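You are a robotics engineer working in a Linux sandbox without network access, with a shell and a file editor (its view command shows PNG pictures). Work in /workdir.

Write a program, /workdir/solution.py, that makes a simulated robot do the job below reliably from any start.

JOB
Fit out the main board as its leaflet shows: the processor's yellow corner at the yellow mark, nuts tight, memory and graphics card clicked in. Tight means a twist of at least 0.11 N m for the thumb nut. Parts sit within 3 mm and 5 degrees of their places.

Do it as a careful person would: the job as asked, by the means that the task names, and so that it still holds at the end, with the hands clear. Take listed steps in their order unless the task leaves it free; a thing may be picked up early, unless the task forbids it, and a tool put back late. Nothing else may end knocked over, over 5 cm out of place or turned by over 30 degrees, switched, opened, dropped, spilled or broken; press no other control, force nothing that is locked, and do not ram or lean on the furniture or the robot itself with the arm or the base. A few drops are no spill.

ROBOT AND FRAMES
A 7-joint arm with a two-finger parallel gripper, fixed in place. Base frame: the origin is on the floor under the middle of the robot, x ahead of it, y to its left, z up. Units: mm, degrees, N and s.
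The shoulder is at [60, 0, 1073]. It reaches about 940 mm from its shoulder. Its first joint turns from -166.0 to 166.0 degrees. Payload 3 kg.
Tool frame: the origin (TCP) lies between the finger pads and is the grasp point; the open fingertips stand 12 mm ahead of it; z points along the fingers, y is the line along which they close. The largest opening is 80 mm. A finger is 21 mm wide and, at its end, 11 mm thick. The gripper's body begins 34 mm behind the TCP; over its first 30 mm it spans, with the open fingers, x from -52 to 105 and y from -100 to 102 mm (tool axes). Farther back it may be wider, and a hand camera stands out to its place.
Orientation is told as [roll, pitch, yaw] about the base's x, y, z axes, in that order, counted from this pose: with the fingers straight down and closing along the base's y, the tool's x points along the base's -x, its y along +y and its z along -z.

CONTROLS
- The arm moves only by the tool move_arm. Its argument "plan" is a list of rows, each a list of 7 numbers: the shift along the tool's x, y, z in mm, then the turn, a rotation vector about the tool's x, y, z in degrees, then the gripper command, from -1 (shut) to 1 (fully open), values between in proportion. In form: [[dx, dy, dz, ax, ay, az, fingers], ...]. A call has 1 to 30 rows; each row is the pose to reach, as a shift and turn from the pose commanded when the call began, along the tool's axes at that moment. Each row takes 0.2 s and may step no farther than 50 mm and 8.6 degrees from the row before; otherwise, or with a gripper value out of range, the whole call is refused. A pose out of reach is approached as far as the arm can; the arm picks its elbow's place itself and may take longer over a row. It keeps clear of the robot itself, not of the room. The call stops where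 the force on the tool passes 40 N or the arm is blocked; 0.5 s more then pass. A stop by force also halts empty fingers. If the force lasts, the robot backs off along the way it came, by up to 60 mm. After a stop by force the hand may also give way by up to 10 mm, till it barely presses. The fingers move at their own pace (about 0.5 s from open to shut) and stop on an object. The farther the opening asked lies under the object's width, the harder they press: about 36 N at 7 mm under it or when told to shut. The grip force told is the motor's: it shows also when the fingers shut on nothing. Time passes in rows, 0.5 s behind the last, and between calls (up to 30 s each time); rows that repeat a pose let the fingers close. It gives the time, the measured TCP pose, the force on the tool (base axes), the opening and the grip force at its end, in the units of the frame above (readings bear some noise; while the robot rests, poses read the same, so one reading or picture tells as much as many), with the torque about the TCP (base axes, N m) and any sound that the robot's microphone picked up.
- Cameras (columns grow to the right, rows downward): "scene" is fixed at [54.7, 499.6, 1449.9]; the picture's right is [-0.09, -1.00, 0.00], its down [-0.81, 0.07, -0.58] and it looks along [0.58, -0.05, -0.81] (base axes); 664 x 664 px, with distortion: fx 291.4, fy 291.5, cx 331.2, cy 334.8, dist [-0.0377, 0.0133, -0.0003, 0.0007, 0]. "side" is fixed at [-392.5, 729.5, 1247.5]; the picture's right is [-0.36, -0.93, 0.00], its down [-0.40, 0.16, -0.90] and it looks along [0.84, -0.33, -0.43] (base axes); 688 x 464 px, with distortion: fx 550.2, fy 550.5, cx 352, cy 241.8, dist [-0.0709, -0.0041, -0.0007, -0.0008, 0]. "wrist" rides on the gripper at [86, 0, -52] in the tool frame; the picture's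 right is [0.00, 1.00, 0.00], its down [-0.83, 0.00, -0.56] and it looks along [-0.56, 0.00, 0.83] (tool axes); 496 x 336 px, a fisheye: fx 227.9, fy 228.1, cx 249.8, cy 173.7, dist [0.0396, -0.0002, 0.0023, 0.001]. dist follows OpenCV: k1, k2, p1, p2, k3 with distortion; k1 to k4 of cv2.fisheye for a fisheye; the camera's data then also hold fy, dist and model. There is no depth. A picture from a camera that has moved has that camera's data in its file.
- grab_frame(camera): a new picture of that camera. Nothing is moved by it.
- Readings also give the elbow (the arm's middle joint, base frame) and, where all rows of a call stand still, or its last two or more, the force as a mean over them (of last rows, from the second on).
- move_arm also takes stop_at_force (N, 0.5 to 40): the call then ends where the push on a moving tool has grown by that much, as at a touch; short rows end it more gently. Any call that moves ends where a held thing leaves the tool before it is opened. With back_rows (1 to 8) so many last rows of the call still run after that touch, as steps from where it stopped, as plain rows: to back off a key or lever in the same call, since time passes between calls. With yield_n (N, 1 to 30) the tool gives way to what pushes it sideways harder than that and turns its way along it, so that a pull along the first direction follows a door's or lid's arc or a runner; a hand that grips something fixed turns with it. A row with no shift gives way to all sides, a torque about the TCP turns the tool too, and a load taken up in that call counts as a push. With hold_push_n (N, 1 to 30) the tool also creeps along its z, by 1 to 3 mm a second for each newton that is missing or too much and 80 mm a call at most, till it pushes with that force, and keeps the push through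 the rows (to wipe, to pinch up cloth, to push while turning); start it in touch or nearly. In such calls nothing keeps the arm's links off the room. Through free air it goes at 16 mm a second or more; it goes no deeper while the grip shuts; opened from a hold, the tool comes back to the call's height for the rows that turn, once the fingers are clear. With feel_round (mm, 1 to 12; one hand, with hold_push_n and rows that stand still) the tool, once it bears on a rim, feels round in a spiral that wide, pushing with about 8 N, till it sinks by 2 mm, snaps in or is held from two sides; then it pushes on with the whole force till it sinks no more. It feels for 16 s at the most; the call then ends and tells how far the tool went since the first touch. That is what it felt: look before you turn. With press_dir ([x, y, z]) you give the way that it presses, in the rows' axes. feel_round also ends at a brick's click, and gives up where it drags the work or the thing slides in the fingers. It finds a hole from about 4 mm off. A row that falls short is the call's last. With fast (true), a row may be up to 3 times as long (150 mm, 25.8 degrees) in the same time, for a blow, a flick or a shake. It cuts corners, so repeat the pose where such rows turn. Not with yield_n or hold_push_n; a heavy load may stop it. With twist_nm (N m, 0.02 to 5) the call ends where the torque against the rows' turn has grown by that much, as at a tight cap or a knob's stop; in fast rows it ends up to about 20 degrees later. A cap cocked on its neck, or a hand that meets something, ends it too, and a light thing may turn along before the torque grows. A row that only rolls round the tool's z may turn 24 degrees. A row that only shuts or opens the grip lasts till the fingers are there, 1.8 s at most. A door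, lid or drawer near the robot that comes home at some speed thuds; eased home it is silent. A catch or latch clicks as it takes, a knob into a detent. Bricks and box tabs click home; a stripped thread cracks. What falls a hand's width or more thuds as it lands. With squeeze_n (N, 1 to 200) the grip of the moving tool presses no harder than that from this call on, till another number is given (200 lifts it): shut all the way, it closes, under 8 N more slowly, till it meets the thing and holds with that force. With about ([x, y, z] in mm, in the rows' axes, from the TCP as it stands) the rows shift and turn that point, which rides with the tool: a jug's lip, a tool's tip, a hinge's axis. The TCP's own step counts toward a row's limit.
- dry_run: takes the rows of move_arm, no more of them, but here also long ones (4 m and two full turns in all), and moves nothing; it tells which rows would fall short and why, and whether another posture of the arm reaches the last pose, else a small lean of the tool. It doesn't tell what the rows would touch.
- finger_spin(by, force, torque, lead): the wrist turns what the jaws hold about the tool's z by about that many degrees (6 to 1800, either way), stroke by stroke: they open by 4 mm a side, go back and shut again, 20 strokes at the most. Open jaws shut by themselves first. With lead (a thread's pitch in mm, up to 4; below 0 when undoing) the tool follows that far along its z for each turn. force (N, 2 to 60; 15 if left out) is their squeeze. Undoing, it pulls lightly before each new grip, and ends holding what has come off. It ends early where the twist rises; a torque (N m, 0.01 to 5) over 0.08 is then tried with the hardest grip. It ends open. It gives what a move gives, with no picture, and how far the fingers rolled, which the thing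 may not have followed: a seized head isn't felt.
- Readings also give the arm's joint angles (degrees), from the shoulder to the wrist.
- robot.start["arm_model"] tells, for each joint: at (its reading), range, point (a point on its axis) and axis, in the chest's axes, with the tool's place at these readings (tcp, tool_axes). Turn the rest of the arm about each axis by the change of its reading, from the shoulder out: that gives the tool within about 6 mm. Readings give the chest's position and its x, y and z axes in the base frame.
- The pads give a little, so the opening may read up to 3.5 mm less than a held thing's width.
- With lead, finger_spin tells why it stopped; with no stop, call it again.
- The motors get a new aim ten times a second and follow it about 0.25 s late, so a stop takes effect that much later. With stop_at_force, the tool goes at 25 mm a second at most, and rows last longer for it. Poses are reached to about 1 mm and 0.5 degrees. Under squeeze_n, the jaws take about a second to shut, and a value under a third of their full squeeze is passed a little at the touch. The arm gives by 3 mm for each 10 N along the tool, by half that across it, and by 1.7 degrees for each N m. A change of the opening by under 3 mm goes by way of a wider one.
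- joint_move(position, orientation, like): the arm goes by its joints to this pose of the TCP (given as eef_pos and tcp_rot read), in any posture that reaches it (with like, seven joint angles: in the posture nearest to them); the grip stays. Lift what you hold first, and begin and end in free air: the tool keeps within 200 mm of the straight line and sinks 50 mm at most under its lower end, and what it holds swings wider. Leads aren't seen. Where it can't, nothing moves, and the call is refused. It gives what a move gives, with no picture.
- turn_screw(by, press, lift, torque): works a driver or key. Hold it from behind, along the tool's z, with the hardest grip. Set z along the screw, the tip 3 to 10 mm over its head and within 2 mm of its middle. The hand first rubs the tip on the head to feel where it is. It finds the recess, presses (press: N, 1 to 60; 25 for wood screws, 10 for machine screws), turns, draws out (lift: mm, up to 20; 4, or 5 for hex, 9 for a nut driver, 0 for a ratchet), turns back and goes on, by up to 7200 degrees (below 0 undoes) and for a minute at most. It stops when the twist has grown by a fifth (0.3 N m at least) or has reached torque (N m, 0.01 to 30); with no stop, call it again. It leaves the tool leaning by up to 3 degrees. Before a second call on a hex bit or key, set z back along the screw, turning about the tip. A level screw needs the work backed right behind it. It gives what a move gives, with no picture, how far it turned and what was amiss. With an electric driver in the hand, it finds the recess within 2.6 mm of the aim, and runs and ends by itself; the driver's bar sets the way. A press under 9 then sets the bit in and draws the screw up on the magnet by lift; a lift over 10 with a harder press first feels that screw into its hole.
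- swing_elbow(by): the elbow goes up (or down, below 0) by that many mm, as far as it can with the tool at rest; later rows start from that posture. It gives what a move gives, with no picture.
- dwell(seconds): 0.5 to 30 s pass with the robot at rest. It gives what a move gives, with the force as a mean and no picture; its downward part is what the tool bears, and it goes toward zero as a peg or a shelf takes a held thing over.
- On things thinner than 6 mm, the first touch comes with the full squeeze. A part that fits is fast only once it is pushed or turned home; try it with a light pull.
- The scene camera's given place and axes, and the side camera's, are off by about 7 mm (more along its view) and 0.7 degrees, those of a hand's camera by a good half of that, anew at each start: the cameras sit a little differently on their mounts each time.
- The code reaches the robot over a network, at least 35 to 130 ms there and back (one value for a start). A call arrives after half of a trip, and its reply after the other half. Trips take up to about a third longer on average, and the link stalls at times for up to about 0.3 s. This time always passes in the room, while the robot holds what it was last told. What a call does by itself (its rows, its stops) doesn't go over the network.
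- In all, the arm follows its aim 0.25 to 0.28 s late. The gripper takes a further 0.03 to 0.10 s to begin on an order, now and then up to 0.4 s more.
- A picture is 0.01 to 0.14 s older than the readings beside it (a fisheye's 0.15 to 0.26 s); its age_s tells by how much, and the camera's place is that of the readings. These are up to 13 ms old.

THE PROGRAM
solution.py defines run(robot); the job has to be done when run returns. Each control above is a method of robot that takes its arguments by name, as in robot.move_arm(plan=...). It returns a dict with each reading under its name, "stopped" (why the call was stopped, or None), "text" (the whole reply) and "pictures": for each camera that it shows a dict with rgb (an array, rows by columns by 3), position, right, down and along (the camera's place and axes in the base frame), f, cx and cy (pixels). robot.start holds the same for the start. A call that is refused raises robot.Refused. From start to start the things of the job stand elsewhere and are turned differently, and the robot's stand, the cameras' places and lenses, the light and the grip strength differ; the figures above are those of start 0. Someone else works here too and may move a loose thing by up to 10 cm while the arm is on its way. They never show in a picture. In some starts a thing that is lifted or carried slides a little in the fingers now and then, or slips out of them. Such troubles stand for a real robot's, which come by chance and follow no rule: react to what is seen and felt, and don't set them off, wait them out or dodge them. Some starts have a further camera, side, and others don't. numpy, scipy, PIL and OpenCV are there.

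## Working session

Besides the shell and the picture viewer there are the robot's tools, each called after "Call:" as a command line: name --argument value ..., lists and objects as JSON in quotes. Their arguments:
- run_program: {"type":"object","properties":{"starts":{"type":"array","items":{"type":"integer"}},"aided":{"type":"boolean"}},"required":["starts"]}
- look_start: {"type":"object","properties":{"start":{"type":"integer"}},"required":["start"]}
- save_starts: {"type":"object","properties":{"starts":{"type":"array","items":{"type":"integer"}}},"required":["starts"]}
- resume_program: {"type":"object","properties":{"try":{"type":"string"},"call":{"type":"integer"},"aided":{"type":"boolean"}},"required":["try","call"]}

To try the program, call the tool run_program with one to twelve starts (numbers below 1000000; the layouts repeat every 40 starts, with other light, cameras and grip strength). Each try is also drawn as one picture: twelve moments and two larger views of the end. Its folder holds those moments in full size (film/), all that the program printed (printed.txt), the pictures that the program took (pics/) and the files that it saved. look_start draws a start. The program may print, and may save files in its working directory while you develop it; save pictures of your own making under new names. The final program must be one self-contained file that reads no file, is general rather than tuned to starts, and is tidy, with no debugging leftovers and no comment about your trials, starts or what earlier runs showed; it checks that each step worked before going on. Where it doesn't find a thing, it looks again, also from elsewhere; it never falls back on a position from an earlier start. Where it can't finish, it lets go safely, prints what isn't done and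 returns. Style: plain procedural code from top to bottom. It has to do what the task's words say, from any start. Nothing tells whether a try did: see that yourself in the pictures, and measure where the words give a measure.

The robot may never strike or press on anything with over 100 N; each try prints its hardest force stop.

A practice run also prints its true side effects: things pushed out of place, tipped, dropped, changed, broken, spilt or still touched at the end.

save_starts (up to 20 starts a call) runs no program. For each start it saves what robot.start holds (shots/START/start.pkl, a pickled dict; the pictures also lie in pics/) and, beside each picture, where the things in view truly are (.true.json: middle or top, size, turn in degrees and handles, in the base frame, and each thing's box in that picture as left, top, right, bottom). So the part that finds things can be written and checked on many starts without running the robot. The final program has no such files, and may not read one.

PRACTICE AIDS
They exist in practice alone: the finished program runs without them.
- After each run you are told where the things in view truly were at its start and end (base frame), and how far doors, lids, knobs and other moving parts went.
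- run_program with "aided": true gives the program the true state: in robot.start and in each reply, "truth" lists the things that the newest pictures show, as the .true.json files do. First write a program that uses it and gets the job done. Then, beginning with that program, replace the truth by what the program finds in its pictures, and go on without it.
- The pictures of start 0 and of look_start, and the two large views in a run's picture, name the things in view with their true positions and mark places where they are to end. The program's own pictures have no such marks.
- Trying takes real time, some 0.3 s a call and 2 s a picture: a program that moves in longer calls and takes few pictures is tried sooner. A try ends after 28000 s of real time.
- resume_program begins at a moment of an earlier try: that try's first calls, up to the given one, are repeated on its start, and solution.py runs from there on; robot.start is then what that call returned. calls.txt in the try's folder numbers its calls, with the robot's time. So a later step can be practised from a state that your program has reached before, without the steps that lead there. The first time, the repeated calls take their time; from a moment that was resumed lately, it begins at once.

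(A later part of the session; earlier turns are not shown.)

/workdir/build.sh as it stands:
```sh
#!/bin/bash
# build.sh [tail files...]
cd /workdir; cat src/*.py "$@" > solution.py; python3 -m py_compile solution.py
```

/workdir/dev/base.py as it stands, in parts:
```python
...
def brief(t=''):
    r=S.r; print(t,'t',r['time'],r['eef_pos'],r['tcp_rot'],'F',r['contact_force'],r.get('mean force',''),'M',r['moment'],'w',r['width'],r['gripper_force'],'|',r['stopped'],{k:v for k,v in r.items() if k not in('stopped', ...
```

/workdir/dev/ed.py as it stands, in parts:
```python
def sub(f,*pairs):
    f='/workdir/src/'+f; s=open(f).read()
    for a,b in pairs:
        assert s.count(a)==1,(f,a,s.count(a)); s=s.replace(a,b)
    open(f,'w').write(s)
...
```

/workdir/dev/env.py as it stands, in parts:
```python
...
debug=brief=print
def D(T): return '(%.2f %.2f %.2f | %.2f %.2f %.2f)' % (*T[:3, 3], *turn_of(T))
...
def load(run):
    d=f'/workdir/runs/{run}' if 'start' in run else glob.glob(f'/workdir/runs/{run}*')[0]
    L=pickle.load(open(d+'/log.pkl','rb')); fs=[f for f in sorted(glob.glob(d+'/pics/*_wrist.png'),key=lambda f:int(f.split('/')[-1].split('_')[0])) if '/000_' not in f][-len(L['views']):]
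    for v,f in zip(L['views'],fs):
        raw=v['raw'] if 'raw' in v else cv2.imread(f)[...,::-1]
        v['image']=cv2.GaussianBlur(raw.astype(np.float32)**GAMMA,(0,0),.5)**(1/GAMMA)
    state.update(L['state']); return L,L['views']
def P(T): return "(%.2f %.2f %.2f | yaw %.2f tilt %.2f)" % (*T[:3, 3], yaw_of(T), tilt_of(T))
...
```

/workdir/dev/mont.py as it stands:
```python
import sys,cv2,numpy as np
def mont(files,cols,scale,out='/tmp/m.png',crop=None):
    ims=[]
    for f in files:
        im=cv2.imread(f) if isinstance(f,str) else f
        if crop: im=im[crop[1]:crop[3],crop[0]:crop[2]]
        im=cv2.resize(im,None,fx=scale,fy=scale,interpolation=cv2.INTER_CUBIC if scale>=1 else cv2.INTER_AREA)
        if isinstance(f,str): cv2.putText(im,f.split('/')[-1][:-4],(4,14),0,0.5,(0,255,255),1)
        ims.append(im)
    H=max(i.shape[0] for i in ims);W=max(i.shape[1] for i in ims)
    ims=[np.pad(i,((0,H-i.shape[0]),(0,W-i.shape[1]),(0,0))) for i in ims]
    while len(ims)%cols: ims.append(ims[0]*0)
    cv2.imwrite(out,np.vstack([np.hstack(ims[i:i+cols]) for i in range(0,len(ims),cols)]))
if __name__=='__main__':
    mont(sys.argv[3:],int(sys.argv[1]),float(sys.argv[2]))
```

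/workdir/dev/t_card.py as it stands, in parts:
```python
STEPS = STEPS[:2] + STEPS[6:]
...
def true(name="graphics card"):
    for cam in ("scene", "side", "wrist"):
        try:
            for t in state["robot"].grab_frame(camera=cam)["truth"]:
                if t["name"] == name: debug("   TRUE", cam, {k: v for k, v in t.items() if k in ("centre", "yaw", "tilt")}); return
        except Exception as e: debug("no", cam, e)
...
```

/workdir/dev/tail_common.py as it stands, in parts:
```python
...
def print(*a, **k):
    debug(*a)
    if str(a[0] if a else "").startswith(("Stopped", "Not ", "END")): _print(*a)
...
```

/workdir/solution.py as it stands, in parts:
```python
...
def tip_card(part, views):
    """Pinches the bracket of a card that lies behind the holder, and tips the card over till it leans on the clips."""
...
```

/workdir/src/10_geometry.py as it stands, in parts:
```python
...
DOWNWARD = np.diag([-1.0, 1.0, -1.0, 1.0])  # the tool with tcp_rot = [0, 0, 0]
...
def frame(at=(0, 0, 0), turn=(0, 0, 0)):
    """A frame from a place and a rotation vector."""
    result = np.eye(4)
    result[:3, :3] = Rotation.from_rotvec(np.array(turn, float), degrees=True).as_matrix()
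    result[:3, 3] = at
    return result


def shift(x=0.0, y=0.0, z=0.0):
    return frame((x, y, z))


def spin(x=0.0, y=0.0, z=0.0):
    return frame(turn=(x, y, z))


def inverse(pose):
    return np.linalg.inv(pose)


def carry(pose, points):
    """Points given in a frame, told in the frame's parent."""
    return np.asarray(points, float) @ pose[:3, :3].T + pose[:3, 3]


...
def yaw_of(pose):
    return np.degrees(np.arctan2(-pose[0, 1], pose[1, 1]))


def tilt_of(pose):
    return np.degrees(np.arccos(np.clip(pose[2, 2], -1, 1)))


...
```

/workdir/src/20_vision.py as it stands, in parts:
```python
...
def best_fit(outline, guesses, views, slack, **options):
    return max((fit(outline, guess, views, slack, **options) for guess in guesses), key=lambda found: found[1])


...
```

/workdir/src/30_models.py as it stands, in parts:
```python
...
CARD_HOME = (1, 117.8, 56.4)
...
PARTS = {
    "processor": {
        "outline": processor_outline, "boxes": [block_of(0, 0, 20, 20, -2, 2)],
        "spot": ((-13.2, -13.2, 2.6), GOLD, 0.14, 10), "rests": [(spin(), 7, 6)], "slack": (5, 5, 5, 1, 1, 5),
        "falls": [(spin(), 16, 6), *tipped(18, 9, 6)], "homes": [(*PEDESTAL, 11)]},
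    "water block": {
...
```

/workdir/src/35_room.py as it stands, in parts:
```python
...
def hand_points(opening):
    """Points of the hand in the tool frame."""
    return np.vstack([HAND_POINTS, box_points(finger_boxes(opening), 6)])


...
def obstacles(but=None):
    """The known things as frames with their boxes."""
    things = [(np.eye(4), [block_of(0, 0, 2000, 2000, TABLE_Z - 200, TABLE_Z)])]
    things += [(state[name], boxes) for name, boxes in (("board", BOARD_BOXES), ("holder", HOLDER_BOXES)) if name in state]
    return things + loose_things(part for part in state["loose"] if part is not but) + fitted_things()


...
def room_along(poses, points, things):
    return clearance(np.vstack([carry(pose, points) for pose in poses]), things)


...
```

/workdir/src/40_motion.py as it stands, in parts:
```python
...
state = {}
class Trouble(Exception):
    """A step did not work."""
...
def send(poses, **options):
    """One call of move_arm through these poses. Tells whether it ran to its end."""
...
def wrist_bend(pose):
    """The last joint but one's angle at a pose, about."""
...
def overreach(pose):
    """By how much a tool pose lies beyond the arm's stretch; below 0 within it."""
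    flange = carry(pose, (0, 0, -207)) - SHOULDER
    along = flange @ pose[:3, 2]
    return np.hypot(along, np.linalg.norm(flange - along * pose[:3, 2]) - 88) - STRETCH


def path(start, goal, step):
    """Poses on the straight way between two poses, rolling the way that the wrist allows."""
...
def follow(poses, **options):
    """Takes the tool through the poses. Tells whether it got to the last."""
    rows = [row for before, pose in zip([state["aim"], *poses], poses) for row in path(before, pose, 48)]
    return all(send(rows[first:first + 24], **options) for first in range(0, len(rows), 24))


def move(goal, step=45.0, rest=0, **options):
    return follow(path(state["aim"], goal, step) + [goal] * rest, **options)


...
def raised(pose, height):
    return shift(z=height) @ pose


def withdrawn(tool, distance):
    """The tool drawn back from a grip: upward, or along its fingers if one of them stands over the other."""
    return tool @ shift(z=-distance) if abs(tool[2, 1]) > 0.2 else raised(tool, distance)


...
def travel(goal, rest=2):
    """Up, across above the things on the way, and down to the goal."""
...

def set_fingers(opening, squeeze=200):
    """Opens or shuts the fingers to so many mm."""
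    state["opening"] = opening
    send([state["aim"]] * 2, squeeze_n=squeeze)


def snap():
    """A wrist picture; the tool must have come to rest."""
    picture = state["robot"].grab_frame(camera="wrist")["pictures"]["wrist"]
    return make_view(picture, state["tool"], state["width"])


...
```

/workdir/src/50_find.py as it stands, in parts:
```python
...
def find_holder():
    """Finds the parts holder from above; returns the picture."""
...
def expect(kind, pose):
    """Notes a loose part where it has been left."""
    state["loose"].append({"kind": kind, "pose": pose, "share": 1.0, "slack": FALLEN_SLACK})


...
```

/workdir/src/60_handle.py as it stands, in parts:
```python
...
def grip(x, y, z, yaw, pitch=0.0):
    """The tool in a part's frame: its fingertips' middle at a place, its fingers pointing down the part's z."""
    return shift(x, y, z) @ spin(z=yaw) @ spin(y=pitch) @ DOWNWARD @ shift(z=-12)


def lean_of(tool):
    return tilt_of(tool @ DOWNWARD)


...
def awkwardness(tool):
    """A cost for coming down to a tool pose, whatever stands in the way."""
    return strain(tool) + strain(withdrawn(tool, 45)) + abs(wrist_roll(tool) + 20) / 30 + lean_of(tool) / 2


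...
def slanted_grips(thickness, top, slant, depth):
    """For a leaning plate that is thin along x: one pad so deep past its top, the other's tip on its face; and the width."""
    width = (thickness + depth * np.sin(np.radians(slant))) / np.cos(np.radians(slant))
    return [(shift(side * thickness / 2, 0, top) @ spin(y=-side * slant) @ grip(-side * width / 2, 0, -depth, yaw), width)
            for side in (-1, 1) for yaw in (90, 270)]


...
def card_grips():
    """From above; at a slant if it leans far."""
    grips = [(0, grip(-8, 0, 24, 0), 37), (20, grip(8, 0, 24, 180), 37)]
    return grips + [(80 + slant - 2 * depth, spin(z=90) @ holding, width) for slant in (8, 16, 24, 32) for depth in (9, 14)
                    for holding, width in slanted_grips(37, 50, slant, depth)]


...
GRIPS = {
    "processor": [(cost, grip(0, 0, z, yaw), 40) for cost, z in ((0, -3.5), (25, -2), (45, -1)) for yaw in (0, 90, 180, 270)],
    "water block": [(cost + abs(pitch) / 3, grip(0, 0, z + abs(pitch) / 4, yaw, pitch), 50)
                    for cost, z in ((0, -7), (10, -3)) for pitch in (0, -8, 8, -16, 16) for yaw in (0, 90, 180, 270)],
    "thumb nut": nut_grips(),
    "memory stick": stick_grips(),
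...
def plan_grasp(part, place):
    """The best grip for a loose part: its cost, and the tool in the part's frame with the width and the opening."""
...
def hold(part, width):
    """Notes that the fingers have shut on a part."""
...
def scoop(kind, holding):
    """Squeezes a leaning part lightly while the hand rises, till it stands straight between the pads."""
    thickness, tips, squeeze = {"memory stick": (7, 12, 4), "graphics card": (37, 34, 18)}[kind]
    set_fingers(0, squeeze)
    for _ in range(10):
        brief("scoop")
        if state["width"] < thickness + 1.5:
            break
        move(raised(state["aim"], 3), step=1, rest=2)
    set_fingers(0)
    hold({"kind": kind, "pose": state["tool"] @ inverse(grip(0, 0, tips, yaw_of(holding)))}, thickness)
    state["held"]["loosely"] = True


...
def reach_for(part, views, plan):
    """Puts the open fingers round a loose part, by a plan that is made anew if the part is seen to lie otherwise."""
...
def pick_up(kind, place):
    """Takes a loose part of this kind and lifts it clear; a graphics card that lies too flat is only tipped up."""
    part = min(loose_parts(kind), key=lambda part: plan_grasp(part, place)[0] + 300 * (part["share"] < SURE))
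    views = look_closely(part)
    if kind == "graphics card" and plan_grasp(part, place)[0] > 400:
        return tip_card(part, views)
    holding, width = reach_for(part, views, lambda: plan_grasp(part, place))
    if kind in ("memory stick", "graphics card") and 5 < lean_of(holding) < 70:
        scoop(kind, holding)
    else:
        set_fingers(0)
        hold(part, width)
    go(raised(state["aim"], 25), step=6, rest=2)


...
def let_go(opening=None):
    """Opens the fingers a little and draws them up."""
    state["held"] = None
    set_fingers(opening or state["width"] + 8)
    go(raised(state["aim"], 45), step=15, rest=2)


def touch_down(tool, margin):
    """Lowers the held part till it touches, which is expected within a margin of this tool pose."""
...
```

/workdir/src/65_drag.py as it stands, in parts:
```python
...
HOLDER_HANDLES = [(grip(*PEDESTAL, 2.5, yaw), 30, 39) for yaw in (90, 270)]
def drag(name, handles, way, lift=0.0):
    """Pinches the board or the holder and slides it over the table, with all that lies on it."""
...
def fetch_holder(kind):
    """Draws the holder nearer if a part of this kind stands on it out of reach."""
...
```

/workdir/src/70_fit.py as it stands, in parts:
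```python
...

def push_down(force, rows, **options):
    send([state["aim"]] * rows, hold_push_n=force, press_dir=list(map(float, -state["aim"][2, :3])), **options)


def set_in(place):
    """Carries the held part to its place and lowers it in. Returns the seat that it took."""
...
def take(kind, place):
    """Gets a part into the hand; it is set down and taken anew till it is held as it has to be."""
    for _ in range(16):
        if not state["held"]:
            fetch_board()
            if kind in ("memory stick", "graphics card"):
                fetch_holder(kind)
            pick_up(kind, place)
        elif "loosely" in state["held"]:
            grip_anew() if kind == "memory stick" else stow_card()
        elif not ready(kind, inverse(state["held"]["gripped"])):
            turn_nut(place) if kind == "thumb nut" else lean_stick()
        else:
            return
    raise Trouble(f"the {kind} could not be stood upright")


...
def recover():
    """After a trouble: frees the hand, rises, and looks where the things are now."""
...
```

View /tmp/m.png

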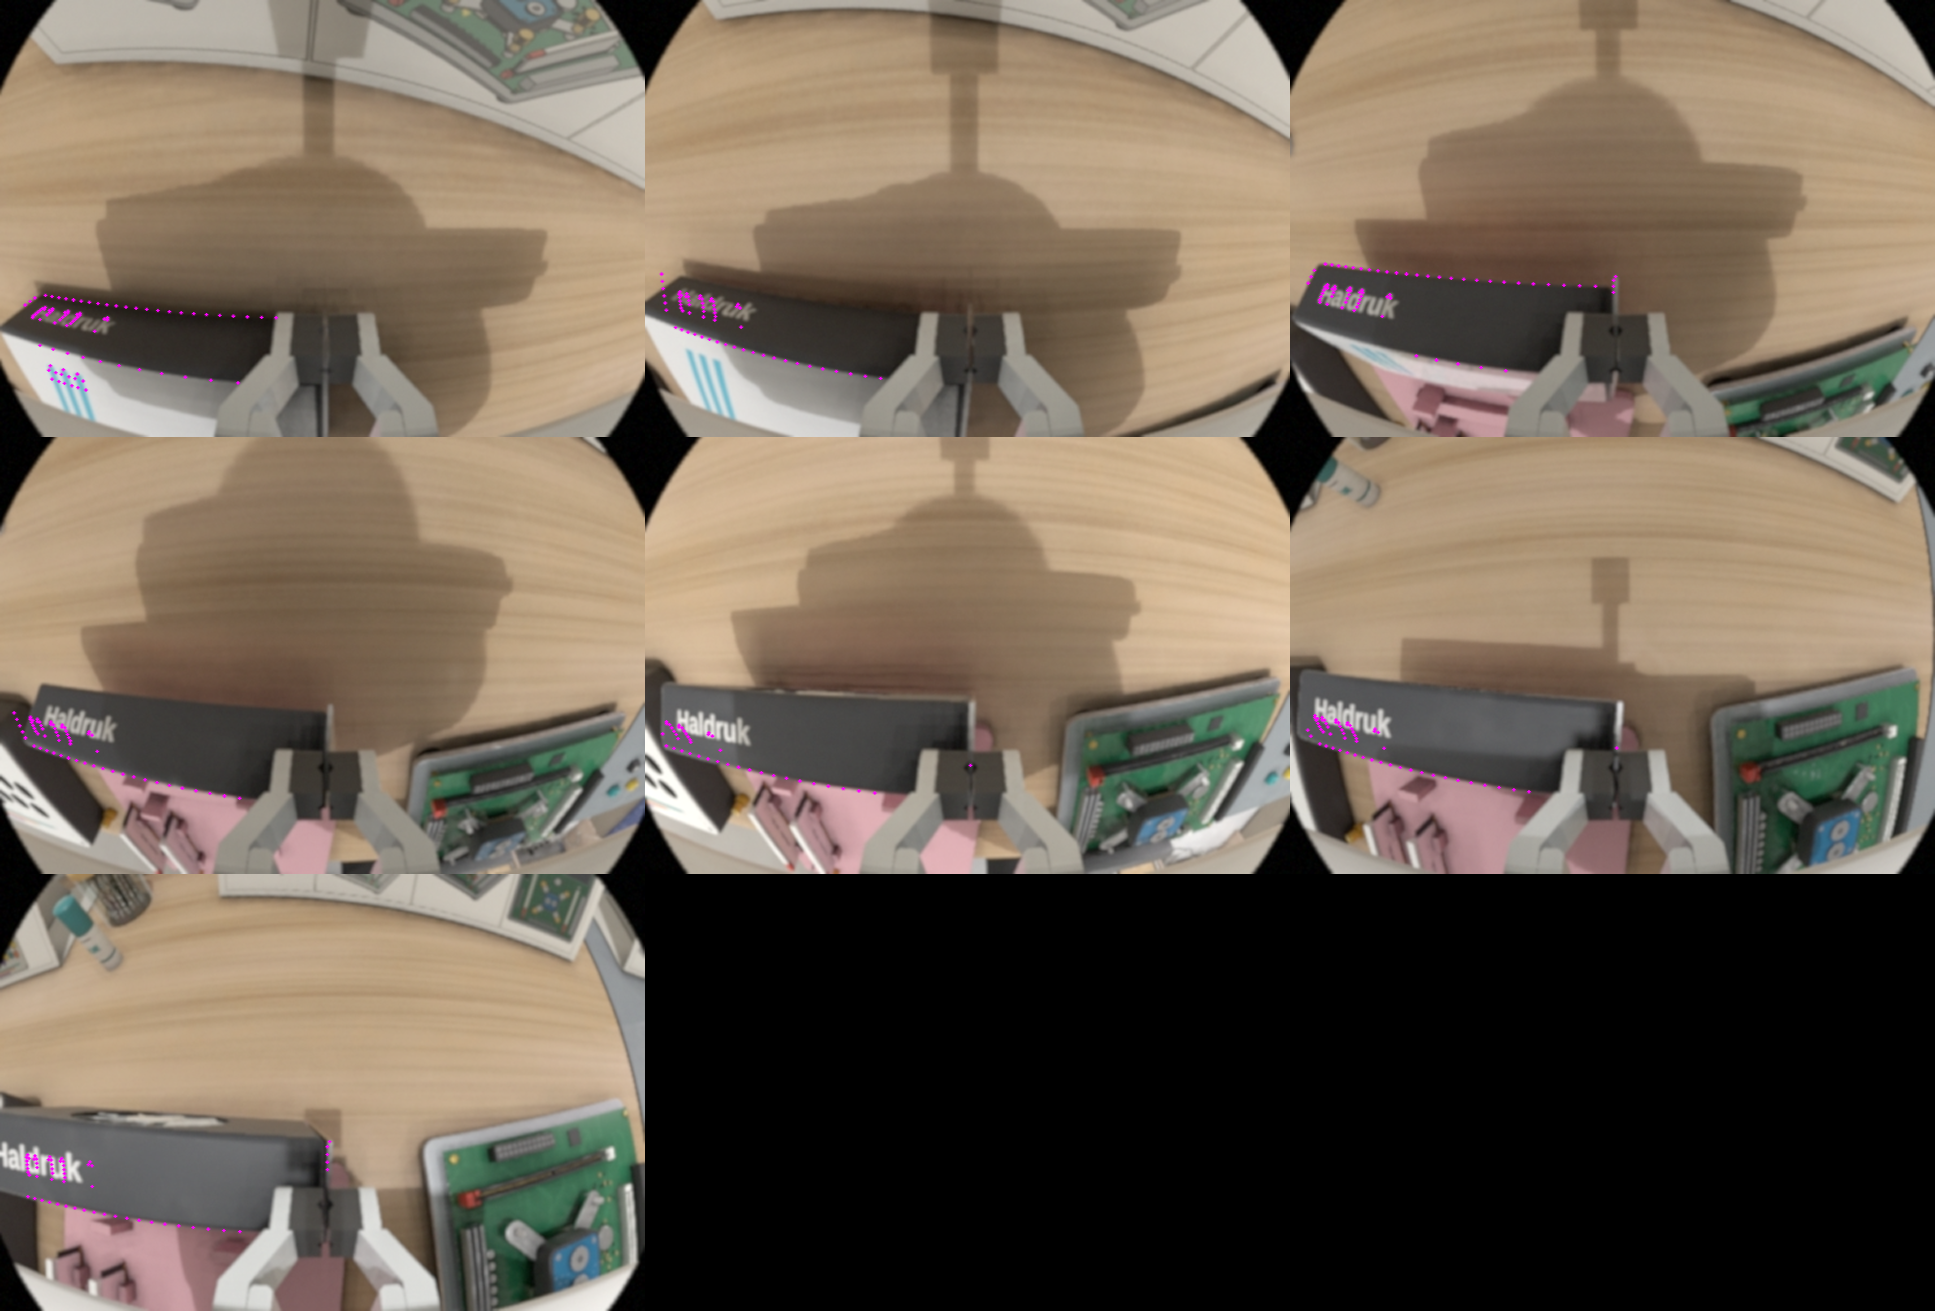

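```bash
cd /workdir
cat > /tmp/a.py <<'E'
exec(open('/workdir/dev/env.py').read())
import glob
d='/workdir/runs/026_start1'
L=pickle.load(open(d+'/log.pkl','rb')); V=L['views']
state.update(L['state'])
H=state['holder']
for p in state['loose']: print(p['kind'],D(inverse(H)@p['pose']),p['share'])
part=[p for p in state['loose'] if p['kind']=='graphics card'][0]
print(carry(inverse(H)@part['pose'],[(x,y,z) for x in (-84,84) for y,z in ((18.5,50),(18.5,-45),(-18.5,50))]).round(1))
things=obstacles(but=part)
for cost,holding,width in GRIPS['graphics card']:
    tool=part['pose']@holding
    if lean_of(tool)<53 and abs(tool[2,1])<.75:
        print(cost,round(width),'lean %.0f'%lean_of(tool),'awk %.0f'%awkwardness(tool),[[round(room_along([withdrawn(tool,k) for k in (0,12,30)],hand_points(width+o),[t]),1) for t in things] for o in (12,6)])
E
python3 /tmp/a.py; ls runs/026_start1/pics | grep -v json | tr '\n' ' '; grep -n "grab\|" runs/026_start1/calls.txt | sed -n '60,100p' | cut -c1-150
```

```text
memory stick (-96.05 -4.26 20.52 | -0.00 -0.00 0.01) 0.811962978353043
memory stick (-51.29 -6.50 20.48 | 0.00 0.01 0.06) 0.6484871540905566
graphics card (2.65 21.29 41.66 | -49.78 -56.70 81.92) 0.6234897993692045
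[[-42.7 -67.3  41. ]
 [ 45.  -58.3   5.5]
 [-28.8 -66.9  75.4]
 [-58.1 100.   45.3]
 [ 29.5 109.    9.8]
 [-44.3 100.4  79.6]]
86 45 lean 44 awk 27 [[np.float64(22.7), 30.0, np.float64(10.2), np.float64(-0.9), np.float64(-3.1), 30.0, 30.0], [np.float64(22.7), 30.0, np.float64(12.1), np.float64(1.6), np.float64(-3.1), 30.0, 30.0]]
86 45 lean 44 awk 23 [[np.float64(22.7), 30.0, np.float64(10.2), np.float64(-0.9), np.float64(-3.1), 30.0, 30.0], [np.float64(22.7), 30.0, np.float64(12.1), np.float64(1.6), np.float64(-3.1), 30.0, 30.0]]
76 47 lean 44 awk 27 [[np.float64(19.8), 30.0, np.float64(6.8), np.float64(-1.8), np.float64(-2.6), 30.0, 30.0], [np.float64(19.8), 30.0, np.float64(8.6), np.float64(-1.8), np.float64(-3.2), 30.0, 30.0]]
76 47 lean 44 awk 23 [[np.float64(19.8), 30.0, np.float64(6.8), np.float64(-1.8), np.float64(-2.6), 30.0, 30.0], [np.float64(19.8), 30.0, np.float64(8.6), np.float64(-1.8), np.float64(-3.2), 30.0, 30.0]]
94 49 lean 36 awk 23 [[30.0, 30.0, np.float64(11.7), np.float64(2.5), np.float64(-2.9), 30.0, 30.0], [30.0, 30.0, np.float64(13.0), np.float64(5.2), np.float64(-3.2), 30.0, 30.0]]
94 49 lean 36 awk 19 [[30.0, 30.0, np.float64(11.7), np.float64(2.5), np.float64(-2.9), 30.0, 30.0], [30.0, 30.0, np.float64(13.0), np.float64(5.2), np.float64(-3.2), 30.0, 30.0]]
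84 52 lean 36 awk 23 [[np.float64(30.0), 30.0, np.float64(7.5), np.float64(2.1), np.float64(-3.2), 30.0, 30.0], [30.0, 30.0, np.float64(9.0), np.float64(5.0), np.float64(-3.2), 30.0, 30.0]]
84 52 lean 36 awk 19 [[np.float64(30.0), 30.0, np.float64(7.5), np.float64(2.1), np.float64(-3.2), 30.0, 30.0], [30.0, 30.0, np.float64(9.0), np.float64(5.0), np.float64(-3.2), 30.0, 30.0]]
000_scene.png 000_side.png 000_wrist.png 001_scene.png 003_wrist.png 006_wrist.png 008_wrist.png 011_wrist.png 013_wrist.png 014_scene.png 016_wrist.png 019_wrist.png 022_wrist.png 025_wrist.png 035_wrist.png 038_wrist.png 046_wrist.png 052_wrist.png 055_wrist.png 058_wrist.png 069_wrist.png 072_wrist.png 076_wrist.png 079_wrist.png 081_wrist.png 084_wrist.png 088_wrist.png 115_wrist.png 119_wrist.png 122_wrist.png 124_wrist.png 127_wrist.png 130_wrist.png 133_wrist.png 135_wrist.png 138_wrist.png 140_wrist.png 142_wrist.png 144_wrist.png 149_wrist.png 152_wrist.png 155_wrist.png 157_wrist.png 160_wrist.png 162_wrist.png 165_wrist.png 167_wrist.png 170_wrist.png 172_wrist.png 174_wrist.png 60:60 141.2 s move_arm
61:61 142.7 s move_arm
62:62 142.8 s grab_frame
63:63 146.7 s move_arm
64:64 146.8 s grab_frame
65:65 151.6 s move_arm
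66:66 151.7 s grab_frame
67:67 155.9 s move_arm
68:68 156.0 s grab_frame
69:69 163.4 s move_arm
70:70 166.9 s move_arm
71:71 167.0 s grab_frame
72:72 177.3 s move_arm
73:73 179.9 s move_arm
74:74 181.9 s move_arm
75:75 183.8 s move_arm
76:76 185.8 s move_arm
77:77 187.8 s move_arm
78:78 189.7 s move_arm
79:79 195.5 s move_arm
80:80 197.1 s move_arm
81:81 198.6 s move_arm
82:82 200.2 s move_arm
83:83 201.8 s move_arm
84:84 203.8 s move_arm
85:85 205.9 s move_arm
86:86 208.0 s move_arm
87:87 209.5 s move_arm
88:88 211.1 s move_arm
89:89 213.2 s move_arm
90:90 214.1 s move_arm
91:91 215.1 s move_arm
92:92 216.3 s move_arm
93:93 220.0 s move_arm
94:94 220.1 s grab_frame
95:95 221.3 s move_arm
96:96 224.9 s move_arm
97:97 225.0 s grab_frame
98:98 247.7 s move_arm
99:99 247.8 s grab_frame
100:100 258.0 s move_arm
```

```bash
cd /workdir/runs/026_start1/pics && python3 /workdir/dev/mont.py 3 1.3 079_wrist.png 081_wrist.png 084_wrist.png 088_wrist.png 140_wrist.png 142_wrist.png
```

```text
(no output)
```

View /tmp/m.png

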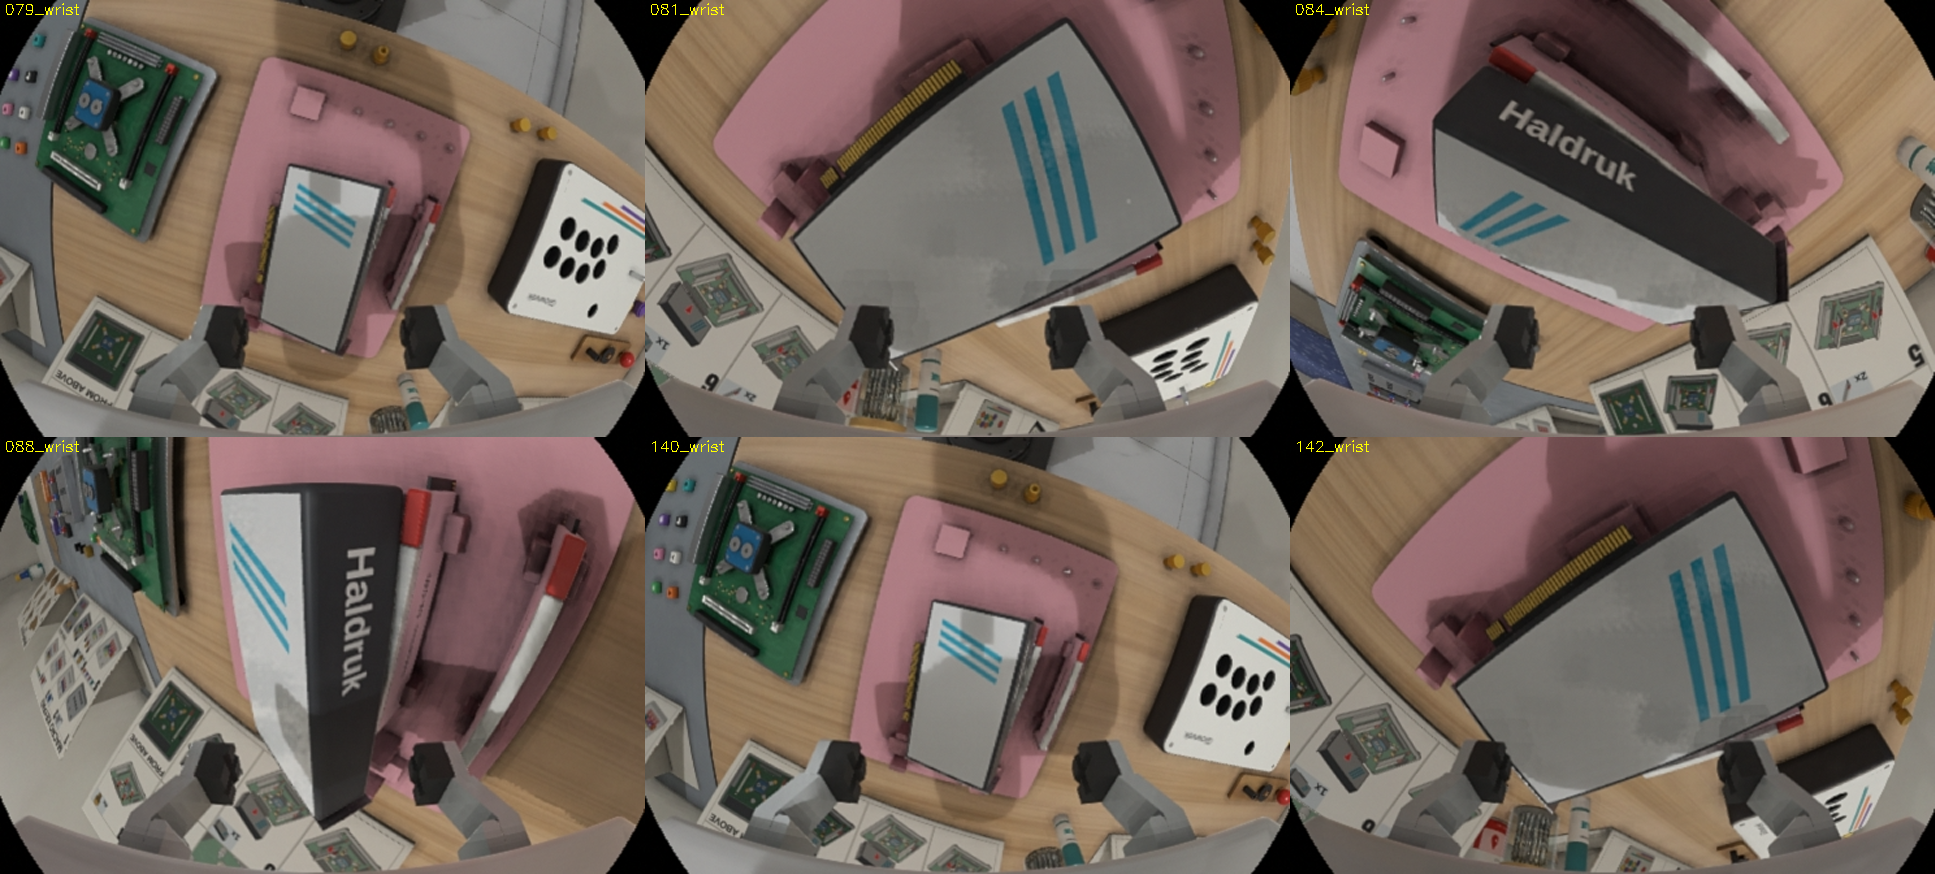

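```bash
cd /workdir && cat > src/67_card.py <<'E'


# ---------------------------------------------------------------- a fallen graphics card

def bracket_grip(slant):
    """The tool on the end of the card's bracket, close by the cover: from the top at slant 0, from the stripes at 90."""
    corner = shift(84, -18.5, 51.5) @ spin(x=max(slant - 90, 0)) @ shift(y=12)
    return corner @ spin(x=min(slant, 90)) @ grip(0, 10.5, 0, 270)


def tipping(pose):
    """The poses of a card that lies on its fan as it is tipped over its cover's edge and then its contacts; and the tool's."""
    cover, contacts = shift(0, 18.5, -45.2), shift(0, -14, -56.4)
    cards = [pose @ cover @ spin(x=angle) @ inverse(cover) for angle in np.linspace(0, 71, 27)]
    cards += [cards[-1] @ contacts @ spin(x=angle) @ inverse(contacts) for angle in np.linspace(2.5, 41, 16)]
    return cards, [card @ bracket_grip(max(104 - 3.4 * index, 27)) for index, card in enumerate(cards)]


def pull_card(part, way):
    """Slides a card that lies flat over the table, under the shut fingertips."""
    touch = part["pose"] @ shift(0, -18.5, -12)
    tool = min((touch @ spin(x=slant) @ grip(0, 10.5, 0, 270) for slant in range(90, 136, 5)), key=awkwardness)
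    debug("pull", P(tool @ DOWNWARD), overreach(tool), way)
    set_fingers(0)
    travel(raised(tool, 20))
    if move(raised(tool, -5), step=2, stop_at_force=4):
        raise Trouble("the graphics card is not felt where it was seen")
    follow(path(state["aim"], shift(*way) @ state["aim"], 4), hold_push_n=8, press_dir=downward())
    state["aim"] = state["tool"]
    brief("pulled " + D(inverse(tool) @ state["tool"]))
    let_go(14)
    part["pose"] = shift(*way) @ part["pose"]


def lean_card(part, views):
    """Pinches the bracket of the flat card lightly, and tips the card over till it leans on the holder's rear clips."""
    reach_for(part, views, lambda: (0, (bracket_grip(104), 1.5, 14)))
    set_fingers(0, squeeze=5)
    cards, tools = tipping(part["pose"])
    brief("pinched " + D(inverse(state["holder"]) @ cards[-1] @ shift(0, -14, -56.4)))
    debug("over", [round(overreach(p)) for p in tools[::4]], [round(wrist_bend(p)) for p in tools[::4]])
    tipped_up = 0.5 < state["width"] < 3 and follow(tools[1:] + tools[-1:], stop_at_force=9)
    brief("tipped")
    let_go(14)
    expect("graphics card", cards[-1])
    if not tipped_up:
        raise Trouble("the graphics card did not tip up")


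def raise_card(part, views):
    """Takes a card that lies flat behind the holder a step on: it is pulled square to the holder's edge, or leaned on it."""
    find_holder()
    foot = inverse(state["holder"]) @ part["pose"] @ shift(0, 18.5, -45.2) @ spin(x=90)
    space, front = foot[1, 3] - 160, -state["holder"][:3, 1]
    short = 1.15 * max(map(overreach, tipping(part["pose"])[1]))
    debug("raise card", D(foot), short)
    if tilt_of(foot) > 8 or abs(yaw_of(foot)) > 45 or abs(foot[0, 3]) > 120 or space < -5:
        raise Trouble("the graphics card cannot be raised where it lies")
    if short > 0 or abs(yaw_of(foot)) > 3 or abs(foot[0, 3]) > 35:
        if short + 8 > space:
            drag("holder", HOLDER_HANDLES, front * (short + 12 - space))
        aside = (np.clip(foot[0, 3], -20, 20) - foot[0, 3]) * state["holder"][:3, 0]
        pull_card(part, aside + front * (max(short + 12, space) + 6))
    else:
        if abs(space - 41) > 1.5:
            drag("holder", HOLDER_HANDLES, front * (41 - space))
        lean_card(part, views)


def stow_card():
    """Stands the held card between its clips on the holder."""
    held, pose = state["held"], state["holder"] @ shift(*CARD_HOME)
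    travel(raised(pose, 52) @ inverse(held["pose"]))
    swings = [state["tool"] @ spin(y=angle) @ held["pose"] for angle in (0, -5, 5, -10, 10)]
    seen, share = best_fit(card_outline, swings, [snap()], (4, 0.5, 4, 0.5, 4, 0.5), reaches=(9, 7, 5, 3, 2), axes=state["tool"])
    debug("stow", D(inverse(state["tool"] @ held["pose"]) @ seen), round(share, 2))
    if share > 0.5:
        held["pose"] = inverse(state["tool"]) @ seen
    tool = pose @ inverse(held["pose"])
    touch_down(tool, 32)
    if state["tool"][2, 3] > tool[2, 3] + 10:
        push_down(8, 3, feel_round=3)
        brief("feel " + D(inverse(tool) @ state["tool"]))
    if state["tool"][2, 3] > tool[2, 3] + 10:
        raise Trouble("the graphics card does not go between its clips")
    let_go()
    expect("graphics card", pose)
E
cat > /tmp/e.py <<'E'
import sys; sys.path.insert(0,'/workdir/dev')
from ed import *
sub('70_fit.py',('''def push_down(force, rows, **options):
    send([state["aim"]] * rows, hold_push_n=force, press_dir=list(map(float, -state["aim"][2, :3])), **options)


''',''),
('''        fetch_holder(kind)
        find_holder()
        pick_up(kind, place)
''','''        fetch_holder(kind)
        find_holder()
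        state["loose"] = [part for part in state["loose"] if part["kind"] != "memory stick"]
        for home in PARTS["memory stick"]["homes"]:  # they may stand hidden under it
            expect("memory stick", state["holder"] @ shift(*home))
        pick_up(kind, place)
'''))
sub('40_motion.py',('''def set_fingers(''','''def downward():
    """The way down in the axes of the tool."""
    return list(map(float, -state["aim"][2, :3]))


def push_down(force, rows, **options):
    send([state["aim"]] * rows, hold_push_n=force, press_dir=downward(), **options)


def set_fingers('''))
sub('60_handle.py',('''    return grips + [(80 + slant - 2 * depth, spin(z=90) @ holding, width) for slant in (8, 16, 24, 32) for depth in (9, 14)
                    for holding, width in slanted_grips(37, 50, slant, depth)]''',
'''    return grips + [(80 + slant - 2 * depth + abs(x) / 2, shift(x) @ spin(z=90) @ holding, width)
                    for x in range(-60, 61, 6) for slant in (8, 16, 24, 32) for depth in (10, 15)
                    for holding, width in slanted_grips(37, 50, slant, depth)]'''),
('''    for _ in range(10):
        brief("scoop")''','''    for _ in range(20):
        brief("scoop")'''),
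('''    hold({"kind": kind, "pose": state["tool"] @ inverse(grip(0, 0, tips, yaw_of(holding)))}, thickness)''',
'''    x, y, _ = holding[:3, 0] * (holding[:3, 0] @ holding[:3, 3])
    hold({"kind": kind, "pose": state["tool"] @ inverse(grip(x, y, tips, yaw_of(holding)))}, thickness)'''),
('return tip_card(part, views)','return raise_card(part, views)'))
E
python3 /tmp/e.py && cat > /tmp/a.py <<'E'
exec(open('/workdir/dev/env.py').read())
L=pickle.load(open('/workdir/runs/026_start1/log.pkl','rb')); V=L['views']
state.update(L['state'])
H=state['holder']
part=[p for p in state['loose'] if p['kind']=='graphics card'][0]
state['loose']=[part]
for home in PARTS["memory stick"]["homes"]: expect("memory stick", state["holder"] @ shift(*home))
for pose in (part['pose'], H@frame((0.5,19,42.5),(-49.5,-55.5,80.5)) ):
    part['pose']=pose
    t=time.time(); c,(h,w,o)=plan_grasp(part,STEPS[-1][1]); print(c,D(h),w,o,time.time()-t, lean_of(h),lean_of(pose@h))
    print([round(room_along([withdrawn(pose@h,k) for k in (0,12,30)],hand_points(o),[t]),1) for t in obstacles(but=part)])
L=pickle.load(open('/workdir/runs/026_start38/log.pkl','rb')); state.update(L['state'])
H=shift(297.32,632.18,749)@spin(z=-48.17); state['holder']=H
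for pose in (shift(484.7,761.5,758.5)@spin(z=-56.5)@spin(x=-90), shift(403.05,707.39,758.5)@spin(z=-45)@spin(x=-90)):
    cards,tools=tipping(pose)
    print(D(inverse(H)@pose@ shift(0, 18.5, -45.2) @ spin(x=90)))
    print([round(overreach(p)) for p in tools[::3]], [round(wrist_bend(p)) for p in tools[::3]],[round(lean_of(p)) for p in tools[::3]], tilt_of(cards[-1]), carry(cards[-1],(0,-14,-56.4)))
E
python3 /tmp/a.py
```

```text
153.3729406902227 (36.00 -3.71 38.48 | 0.00 173.03 49.61) 49.87829444349084 61.87829444349084 2.5251786708831787 31.99999999999999 36.06985539894806
[30.0, 30.0, np.float64(10.7), np.float64(1.0), np.float64(1.2), 30.0, 30.0]
139.09903252930707 (6.00 -3.71 38.48 | 0.00 173.03 49.61) 49.87829444349084 61.87829444349084 1.8257534503936768 31.99999999999999 35.38160725923744
[30.0, 30.0, np.float64(12.6), np.float64(0.7), np.float64(2.6), 30.0, 30.0]
(22.06 181.15 -9.00 | 0.00 0.00 -8.33)
[66, 64, 62, 59, 56, 52, 47, 42, 20, -19, -55, -88, -117, -142, -162] [57, 60, 63, 66, 69, 72, 74, 77, 74, 50, 35, 21, 8, -4, -17] [14, 12, 10, 8, 6, 4, 2, 0, 3, 10, 18, 26, 34, 41, 49] 22.000000000000014 [418.34 717.58 739.99]
(16.97 83.81 -9.00 | 0.00 0.00 3.17)
[-6, -9, -11, -13, -17, -21, -27, -32, -55, -96, -134, -169, -199, -224, -243] [42, 45, 48, 50, 52, 54, 56, 57, 51, 36, 22, 9, -4, -17, -31] [14, 12, 10, 8, 6, 4, 2, 0, 3, 10, 18, 26, 34, 41, 49] 22.000000000000014 [346.78 651.12 739.99]
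```

```bash
cd /workdir && cat > /tmp/a.py <<'E'
exec(open('/workdir/dev/env.py').read())
L=pickle.load(open('/workdir/runs/026_start1/log.pkl','rb')); V=L['views']
state.update(L['state'])
H=state['holder']
part=[p for p in state['loose'] if p['kind']=='graphics card'][0]
state['loose']=[part]
for home in PARTS["memory stick"]["homes"]: expect("memory stick", state["holder"] @ shift(*home))
things=obstacles(but=part)
for cost,holding,width in GRIPS['graphics card']:
    tool=part['pose']@holding
    if lean_of(tool)<53 and abs(tool[2,1])<.75 and awkwardness(tool)<21.5+3*(lean_of(tool)>40) and round(holding[0,3]) in (0,36,48,54,60):
        print(cost,round(holding[0,3]),round(width),'lean %.0f'%lean_of(tool),'awk %.0f'%awkwardness(tool),[[float(round(room_along([withdrawn(tool,k) for k in (0,12,30)],hand_points(width+o),[t]),1)) for t in things[2:5]] for o in (12,6)])
E
python3 /tmp/a.py; python3 - <<'E'
import json,glob
for f in glob.glob('/workdir/shots/1/**/*.true.json',recursive=True)+glob.glob('/workdir/shots/1/*.true.json'):
    for t in json.load(open(f)):
        if t['name'] in('graphics card','memory stick','parts holder'): print(f[-22:],{k:v for k,v in t.items() if k!='box'})
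E
```

```text
84.0 0 45 lean 44 awk 23 [[9.5, -3.1, 0.5], [11.4, -2.4, 0.5]]
74.0 0 47 lean 44 awk 23 [[6.2, -3.2, -2.2], [7.9, -3.3, -2.2]]
92.0 0 50 lean 36 awk 19 [[10.8, -2.4, 4.2], [12.2, -3.3, 6.8]]
82.0 0 53 lean 36 awk 19 [[6.8, -3.3, 3.9], [8.3, -3.2, 4.3]]
102.0 36 45 lean 44 awk 23 [[9.2, -0.6, -1.1], [11.2, -2.8, 1.2]]
92.0 36 47 lean 44 awk 23 [[5.6, -3.1, -1.1], [7.6, -2.3, -1.1]]
110.0 36 50 lean 36 awk 19 [[10.7, 1.0, 1.2], [12.0, -1.5, 4.1]]
100.0 36 53 lean 36 awk 19 [[6.2, -2.0, 1.1], [7.9, -3.2, 4.1]]
108.0 48 45 lean 44 awk 23 [[11.4, 0.5, -1.1], [13.1, -1.7, 1.2]]
98.0 48 47 lean 44 awk 23 [[8.8, -3.0, -0.4], [10.4, -1.5, 0.0]]
116.0 48 50 lean 36 awk 19 [[12.8, 2.1, 1.1], [13.8, -0.4, 4.0]]
106.0 48 53 lean 36 awk 19 [[9.1, -0.9, 1.1], [10.4, -3.3, 4.0]]
111.0 54 45 lean 44 awk 23 [[9.2, 1.0, -1.0], [9.2, -1.1, 1.2]]
101.0 54 47 lean 44 awk 23 [[8.5, -0.9, -0.2], [8.6, -0.8, 0.6]]
119.0 54 50 lean 36 awk 19 [[9.4, 2.6, 1.0], [9.3, 0.2, 3.9]]
109.0 54 53 lean 36 awk 19 [[8.7, -0.3, 1.1], [8.6, -0.9, 4.0]]
114.0 60 45 lean 44 awk 23 [[3.2, 4.9, 0.4], [3.4, 4.8, 1.4]]
104.0 60 47 lean 44 awk 23 [[2.5, 5.0, 0.3], [2.7, 4.7, 1.1]]
122.0 60 50 lean 36 awk 19 [[3.4, 5.5, 1.2], [3.6, 4.8, 4.0]]
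112.0 60 53 lean 36 awk 19 [[2.7, 4.9, 1.2], [2.8, 4.8, 4.0]]Traceback (most recent call last):
  File "<stdin>", line 4, in <module>
TypeError: string indices must be integers, not 'str'
```

```bash
cd /workdir && sed -i 's/80 + slant - 2 \* depth + abs(x) \/ 2/80 + slant - 2 * depth + abs(x) \/ 10/' src/60_handle.py && cat > dev/t_card.py <<'E'

STEPS = STEPS[:2] + STEPS[6:]
_survey = survey
def survey(needed=("processor", "water block", "graphics card"), first=()): _survey(needed, first)
def persist(action, *arguments):
    for attempt in range(4):
        try:
            if attempt: recover()
            return action(*arguments)
        except Trouble as trouble:
            debug("TROUBLE", trouble); brief(); last = trouble; state["robot"].grab_frame(camera="scene")
    raise last
_begin = begin
def begin(robot):
    _begin(robot)
    if abs(robot.start["eef_pos"][0] - 363) < 3: STEPS[:] = [STEPS[0], STEPS[-1]]
_follow = follow
def follow(poses, **options):
    if len(poses) == 43:
        for k in range(0, 43, 9):
            ok = _follow(poses[k:k + 9] + poses[k:k + 9][-1:], **options); brief("tip %d" % k); snap(); state["robot"].grab_frame(camera="side")
            if not ok: break
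        return ok
    return _follow(poses, **options)
E
./build.sh dev/tail_common.py dev/t_card.py
```

```text
(no output)
```

Call:
run_program --starts '[38,1]'

```text
start 38: the program ran to its end; ended at 556 s after 209 calls; force stops 1, the hardest at 40 N; side effects: mb nut2 on the floor; picture: runs/027_start38/film.png
truly, at the start (base frame, mm): main board middle [457.0, 367.0, 765.0], turned -127.0 degrees; processor middle [248.0, 506.0, 760.0], turned -48.0 degrees; water block middle [369.0, 617.0, 764.0], turned -107.0 degrees; thumb nut middle [93.0, 661.0, 753.0], turned 164.0 degrees; thumb nut middle [159.0, 593.0, 762.0], turned -48.0 degrees; thumb nut middle [124.0, 562.0, 748.0], turned -47.0 degrees; thumb nut middle [207.0, 539.0, 762.0], turned -48.0 degrees; memory stick middle [228.0, 701.0, 769.0], turned -48.0 degrees; memory stick middle [261.0, 664.0, 769.0], turned -48.0 degrees; graphics card middle [483.0, 762.0, 758.0], turned -56.0 degrees; parts holder middle [297.0, 631.0, 759.0], turned -48.0 degrees; keycap middle [591.0, 163.0, 746.0], turned -50.0 degrees; keycap middle [630.0, 202.0, 746.0], turned -39.0 degrees; keycap middle [669.0, 240.0, 746.0], turned -50.0 degrees
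truly, at the end (base frame, mm): main board middle [457.0, 367.0, 765.0], turned -127.0 degrees; processor middle [438.0, 382.0, 773.0], turned -127.0 degrees; water block middle [370.0, 618.0, 764.0], turned -109.0 degrees; thumb nut middle [93.0, 661.0, 753.0], turned 164.0 degrees; thumb nut middle [159.0, 598.0, 762.0], turned -51.0 degrees; thumb nut middle [205.0, 544.0, 762.0], turned -53.0 degrees; memory stick middle [231.0, 705.0, 769.0], turned -50.0 degrees; memory stick middle [263.0, 667.0, 769.0], turned -50.0 degrees; graphics card middle [515.0, 310.0, 826.0], turned -127.0 degrees; parts holder middle [297.0, 633.0, 759.0], turned -50.0 degrees; keycap middle [591.0, 163.0, 746.0], turned -50.0 degrees; keycap middle [630.0, 202.0, 746.0], turned -39.0 degrees; keycap middle [669.0, 240.0, 746.0], turned -50.0 degrees
END real 487 cpu 153 {'grab_frame': (47, 50), 'move_arm': (162, 282)} fitted 2

start 1: the program ran to its end; ended at 538 s after 232 calls; force stops 1, the hardest at 40 N; side effects: none; picture: runs/027_start1/film.png
truly, at the start (base frame, mm): main board middle [525.0, 299.0, 765.0], turned -58.0 degrees; processor middle [306.0, 414.0, 760.0], turned -46.0 degrees; water block middle [383.0, 448.0, 762.0], turned 44.0 degrees; thumb nut middle [55.0, 562.0, 753.0], turned 110.0 degrees; thumb nut middle [92.0, 538.0, 753.0], turned -68.0 degrees; thumb nut middle [238.0, 374.0, 753.0], turned -33.0 degrees; thumb nut middle [212.0, 401.0, 753.0], turned 25.0 degrees; memory stick middle [281.0, 607.0, 769.0], turned -46.0 degrees; memory stick middle [315.0, 572.0, 769.0], turned -46.0 degrees; graphics card middle [362.0, 563.0, 789.0], turned 47.0 degrees; parts holder middle [352.0, 540.0, 759.0], turned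 -46.0 degrees
truly, at the end (base frame, mm): main board middle [525.0, 299.0, 765.0], turned -58.0 degrees; processor middle [505.0, 286.0, 773.0], turned -58.0 degrees; water block middle [505.0, 285.0, 787.0], turned -58.0 degrees; thumb nut middle [55.0, 562.0, 753.0], turned 110.0 degrees; thumb nut middle [92.0, 538.0, 753.0], turned -68.0 degrees; thumb nut middle [238.0, 374.0, 753.0], turned -33.0 degrees; thumb nut middle [212.0, 401.0, 753.0], turned 25.0 degrees; memory stick middle [541.0, 228.0, 790.0], turned -58.0 degrees; memory stick middle [468.0, 345.0, 790.0], turned -58.0 degrees; graphics card middle [599.0, 332.0, 826.0], turned -58.0 degrees; parts holder middle [352.0, 538.0, 759.0], turned -46.0 degrees
END real 487 cpu 103 {'grab_frame': (55, 63), 'move_arm': (177, 321)} fitted 5
```

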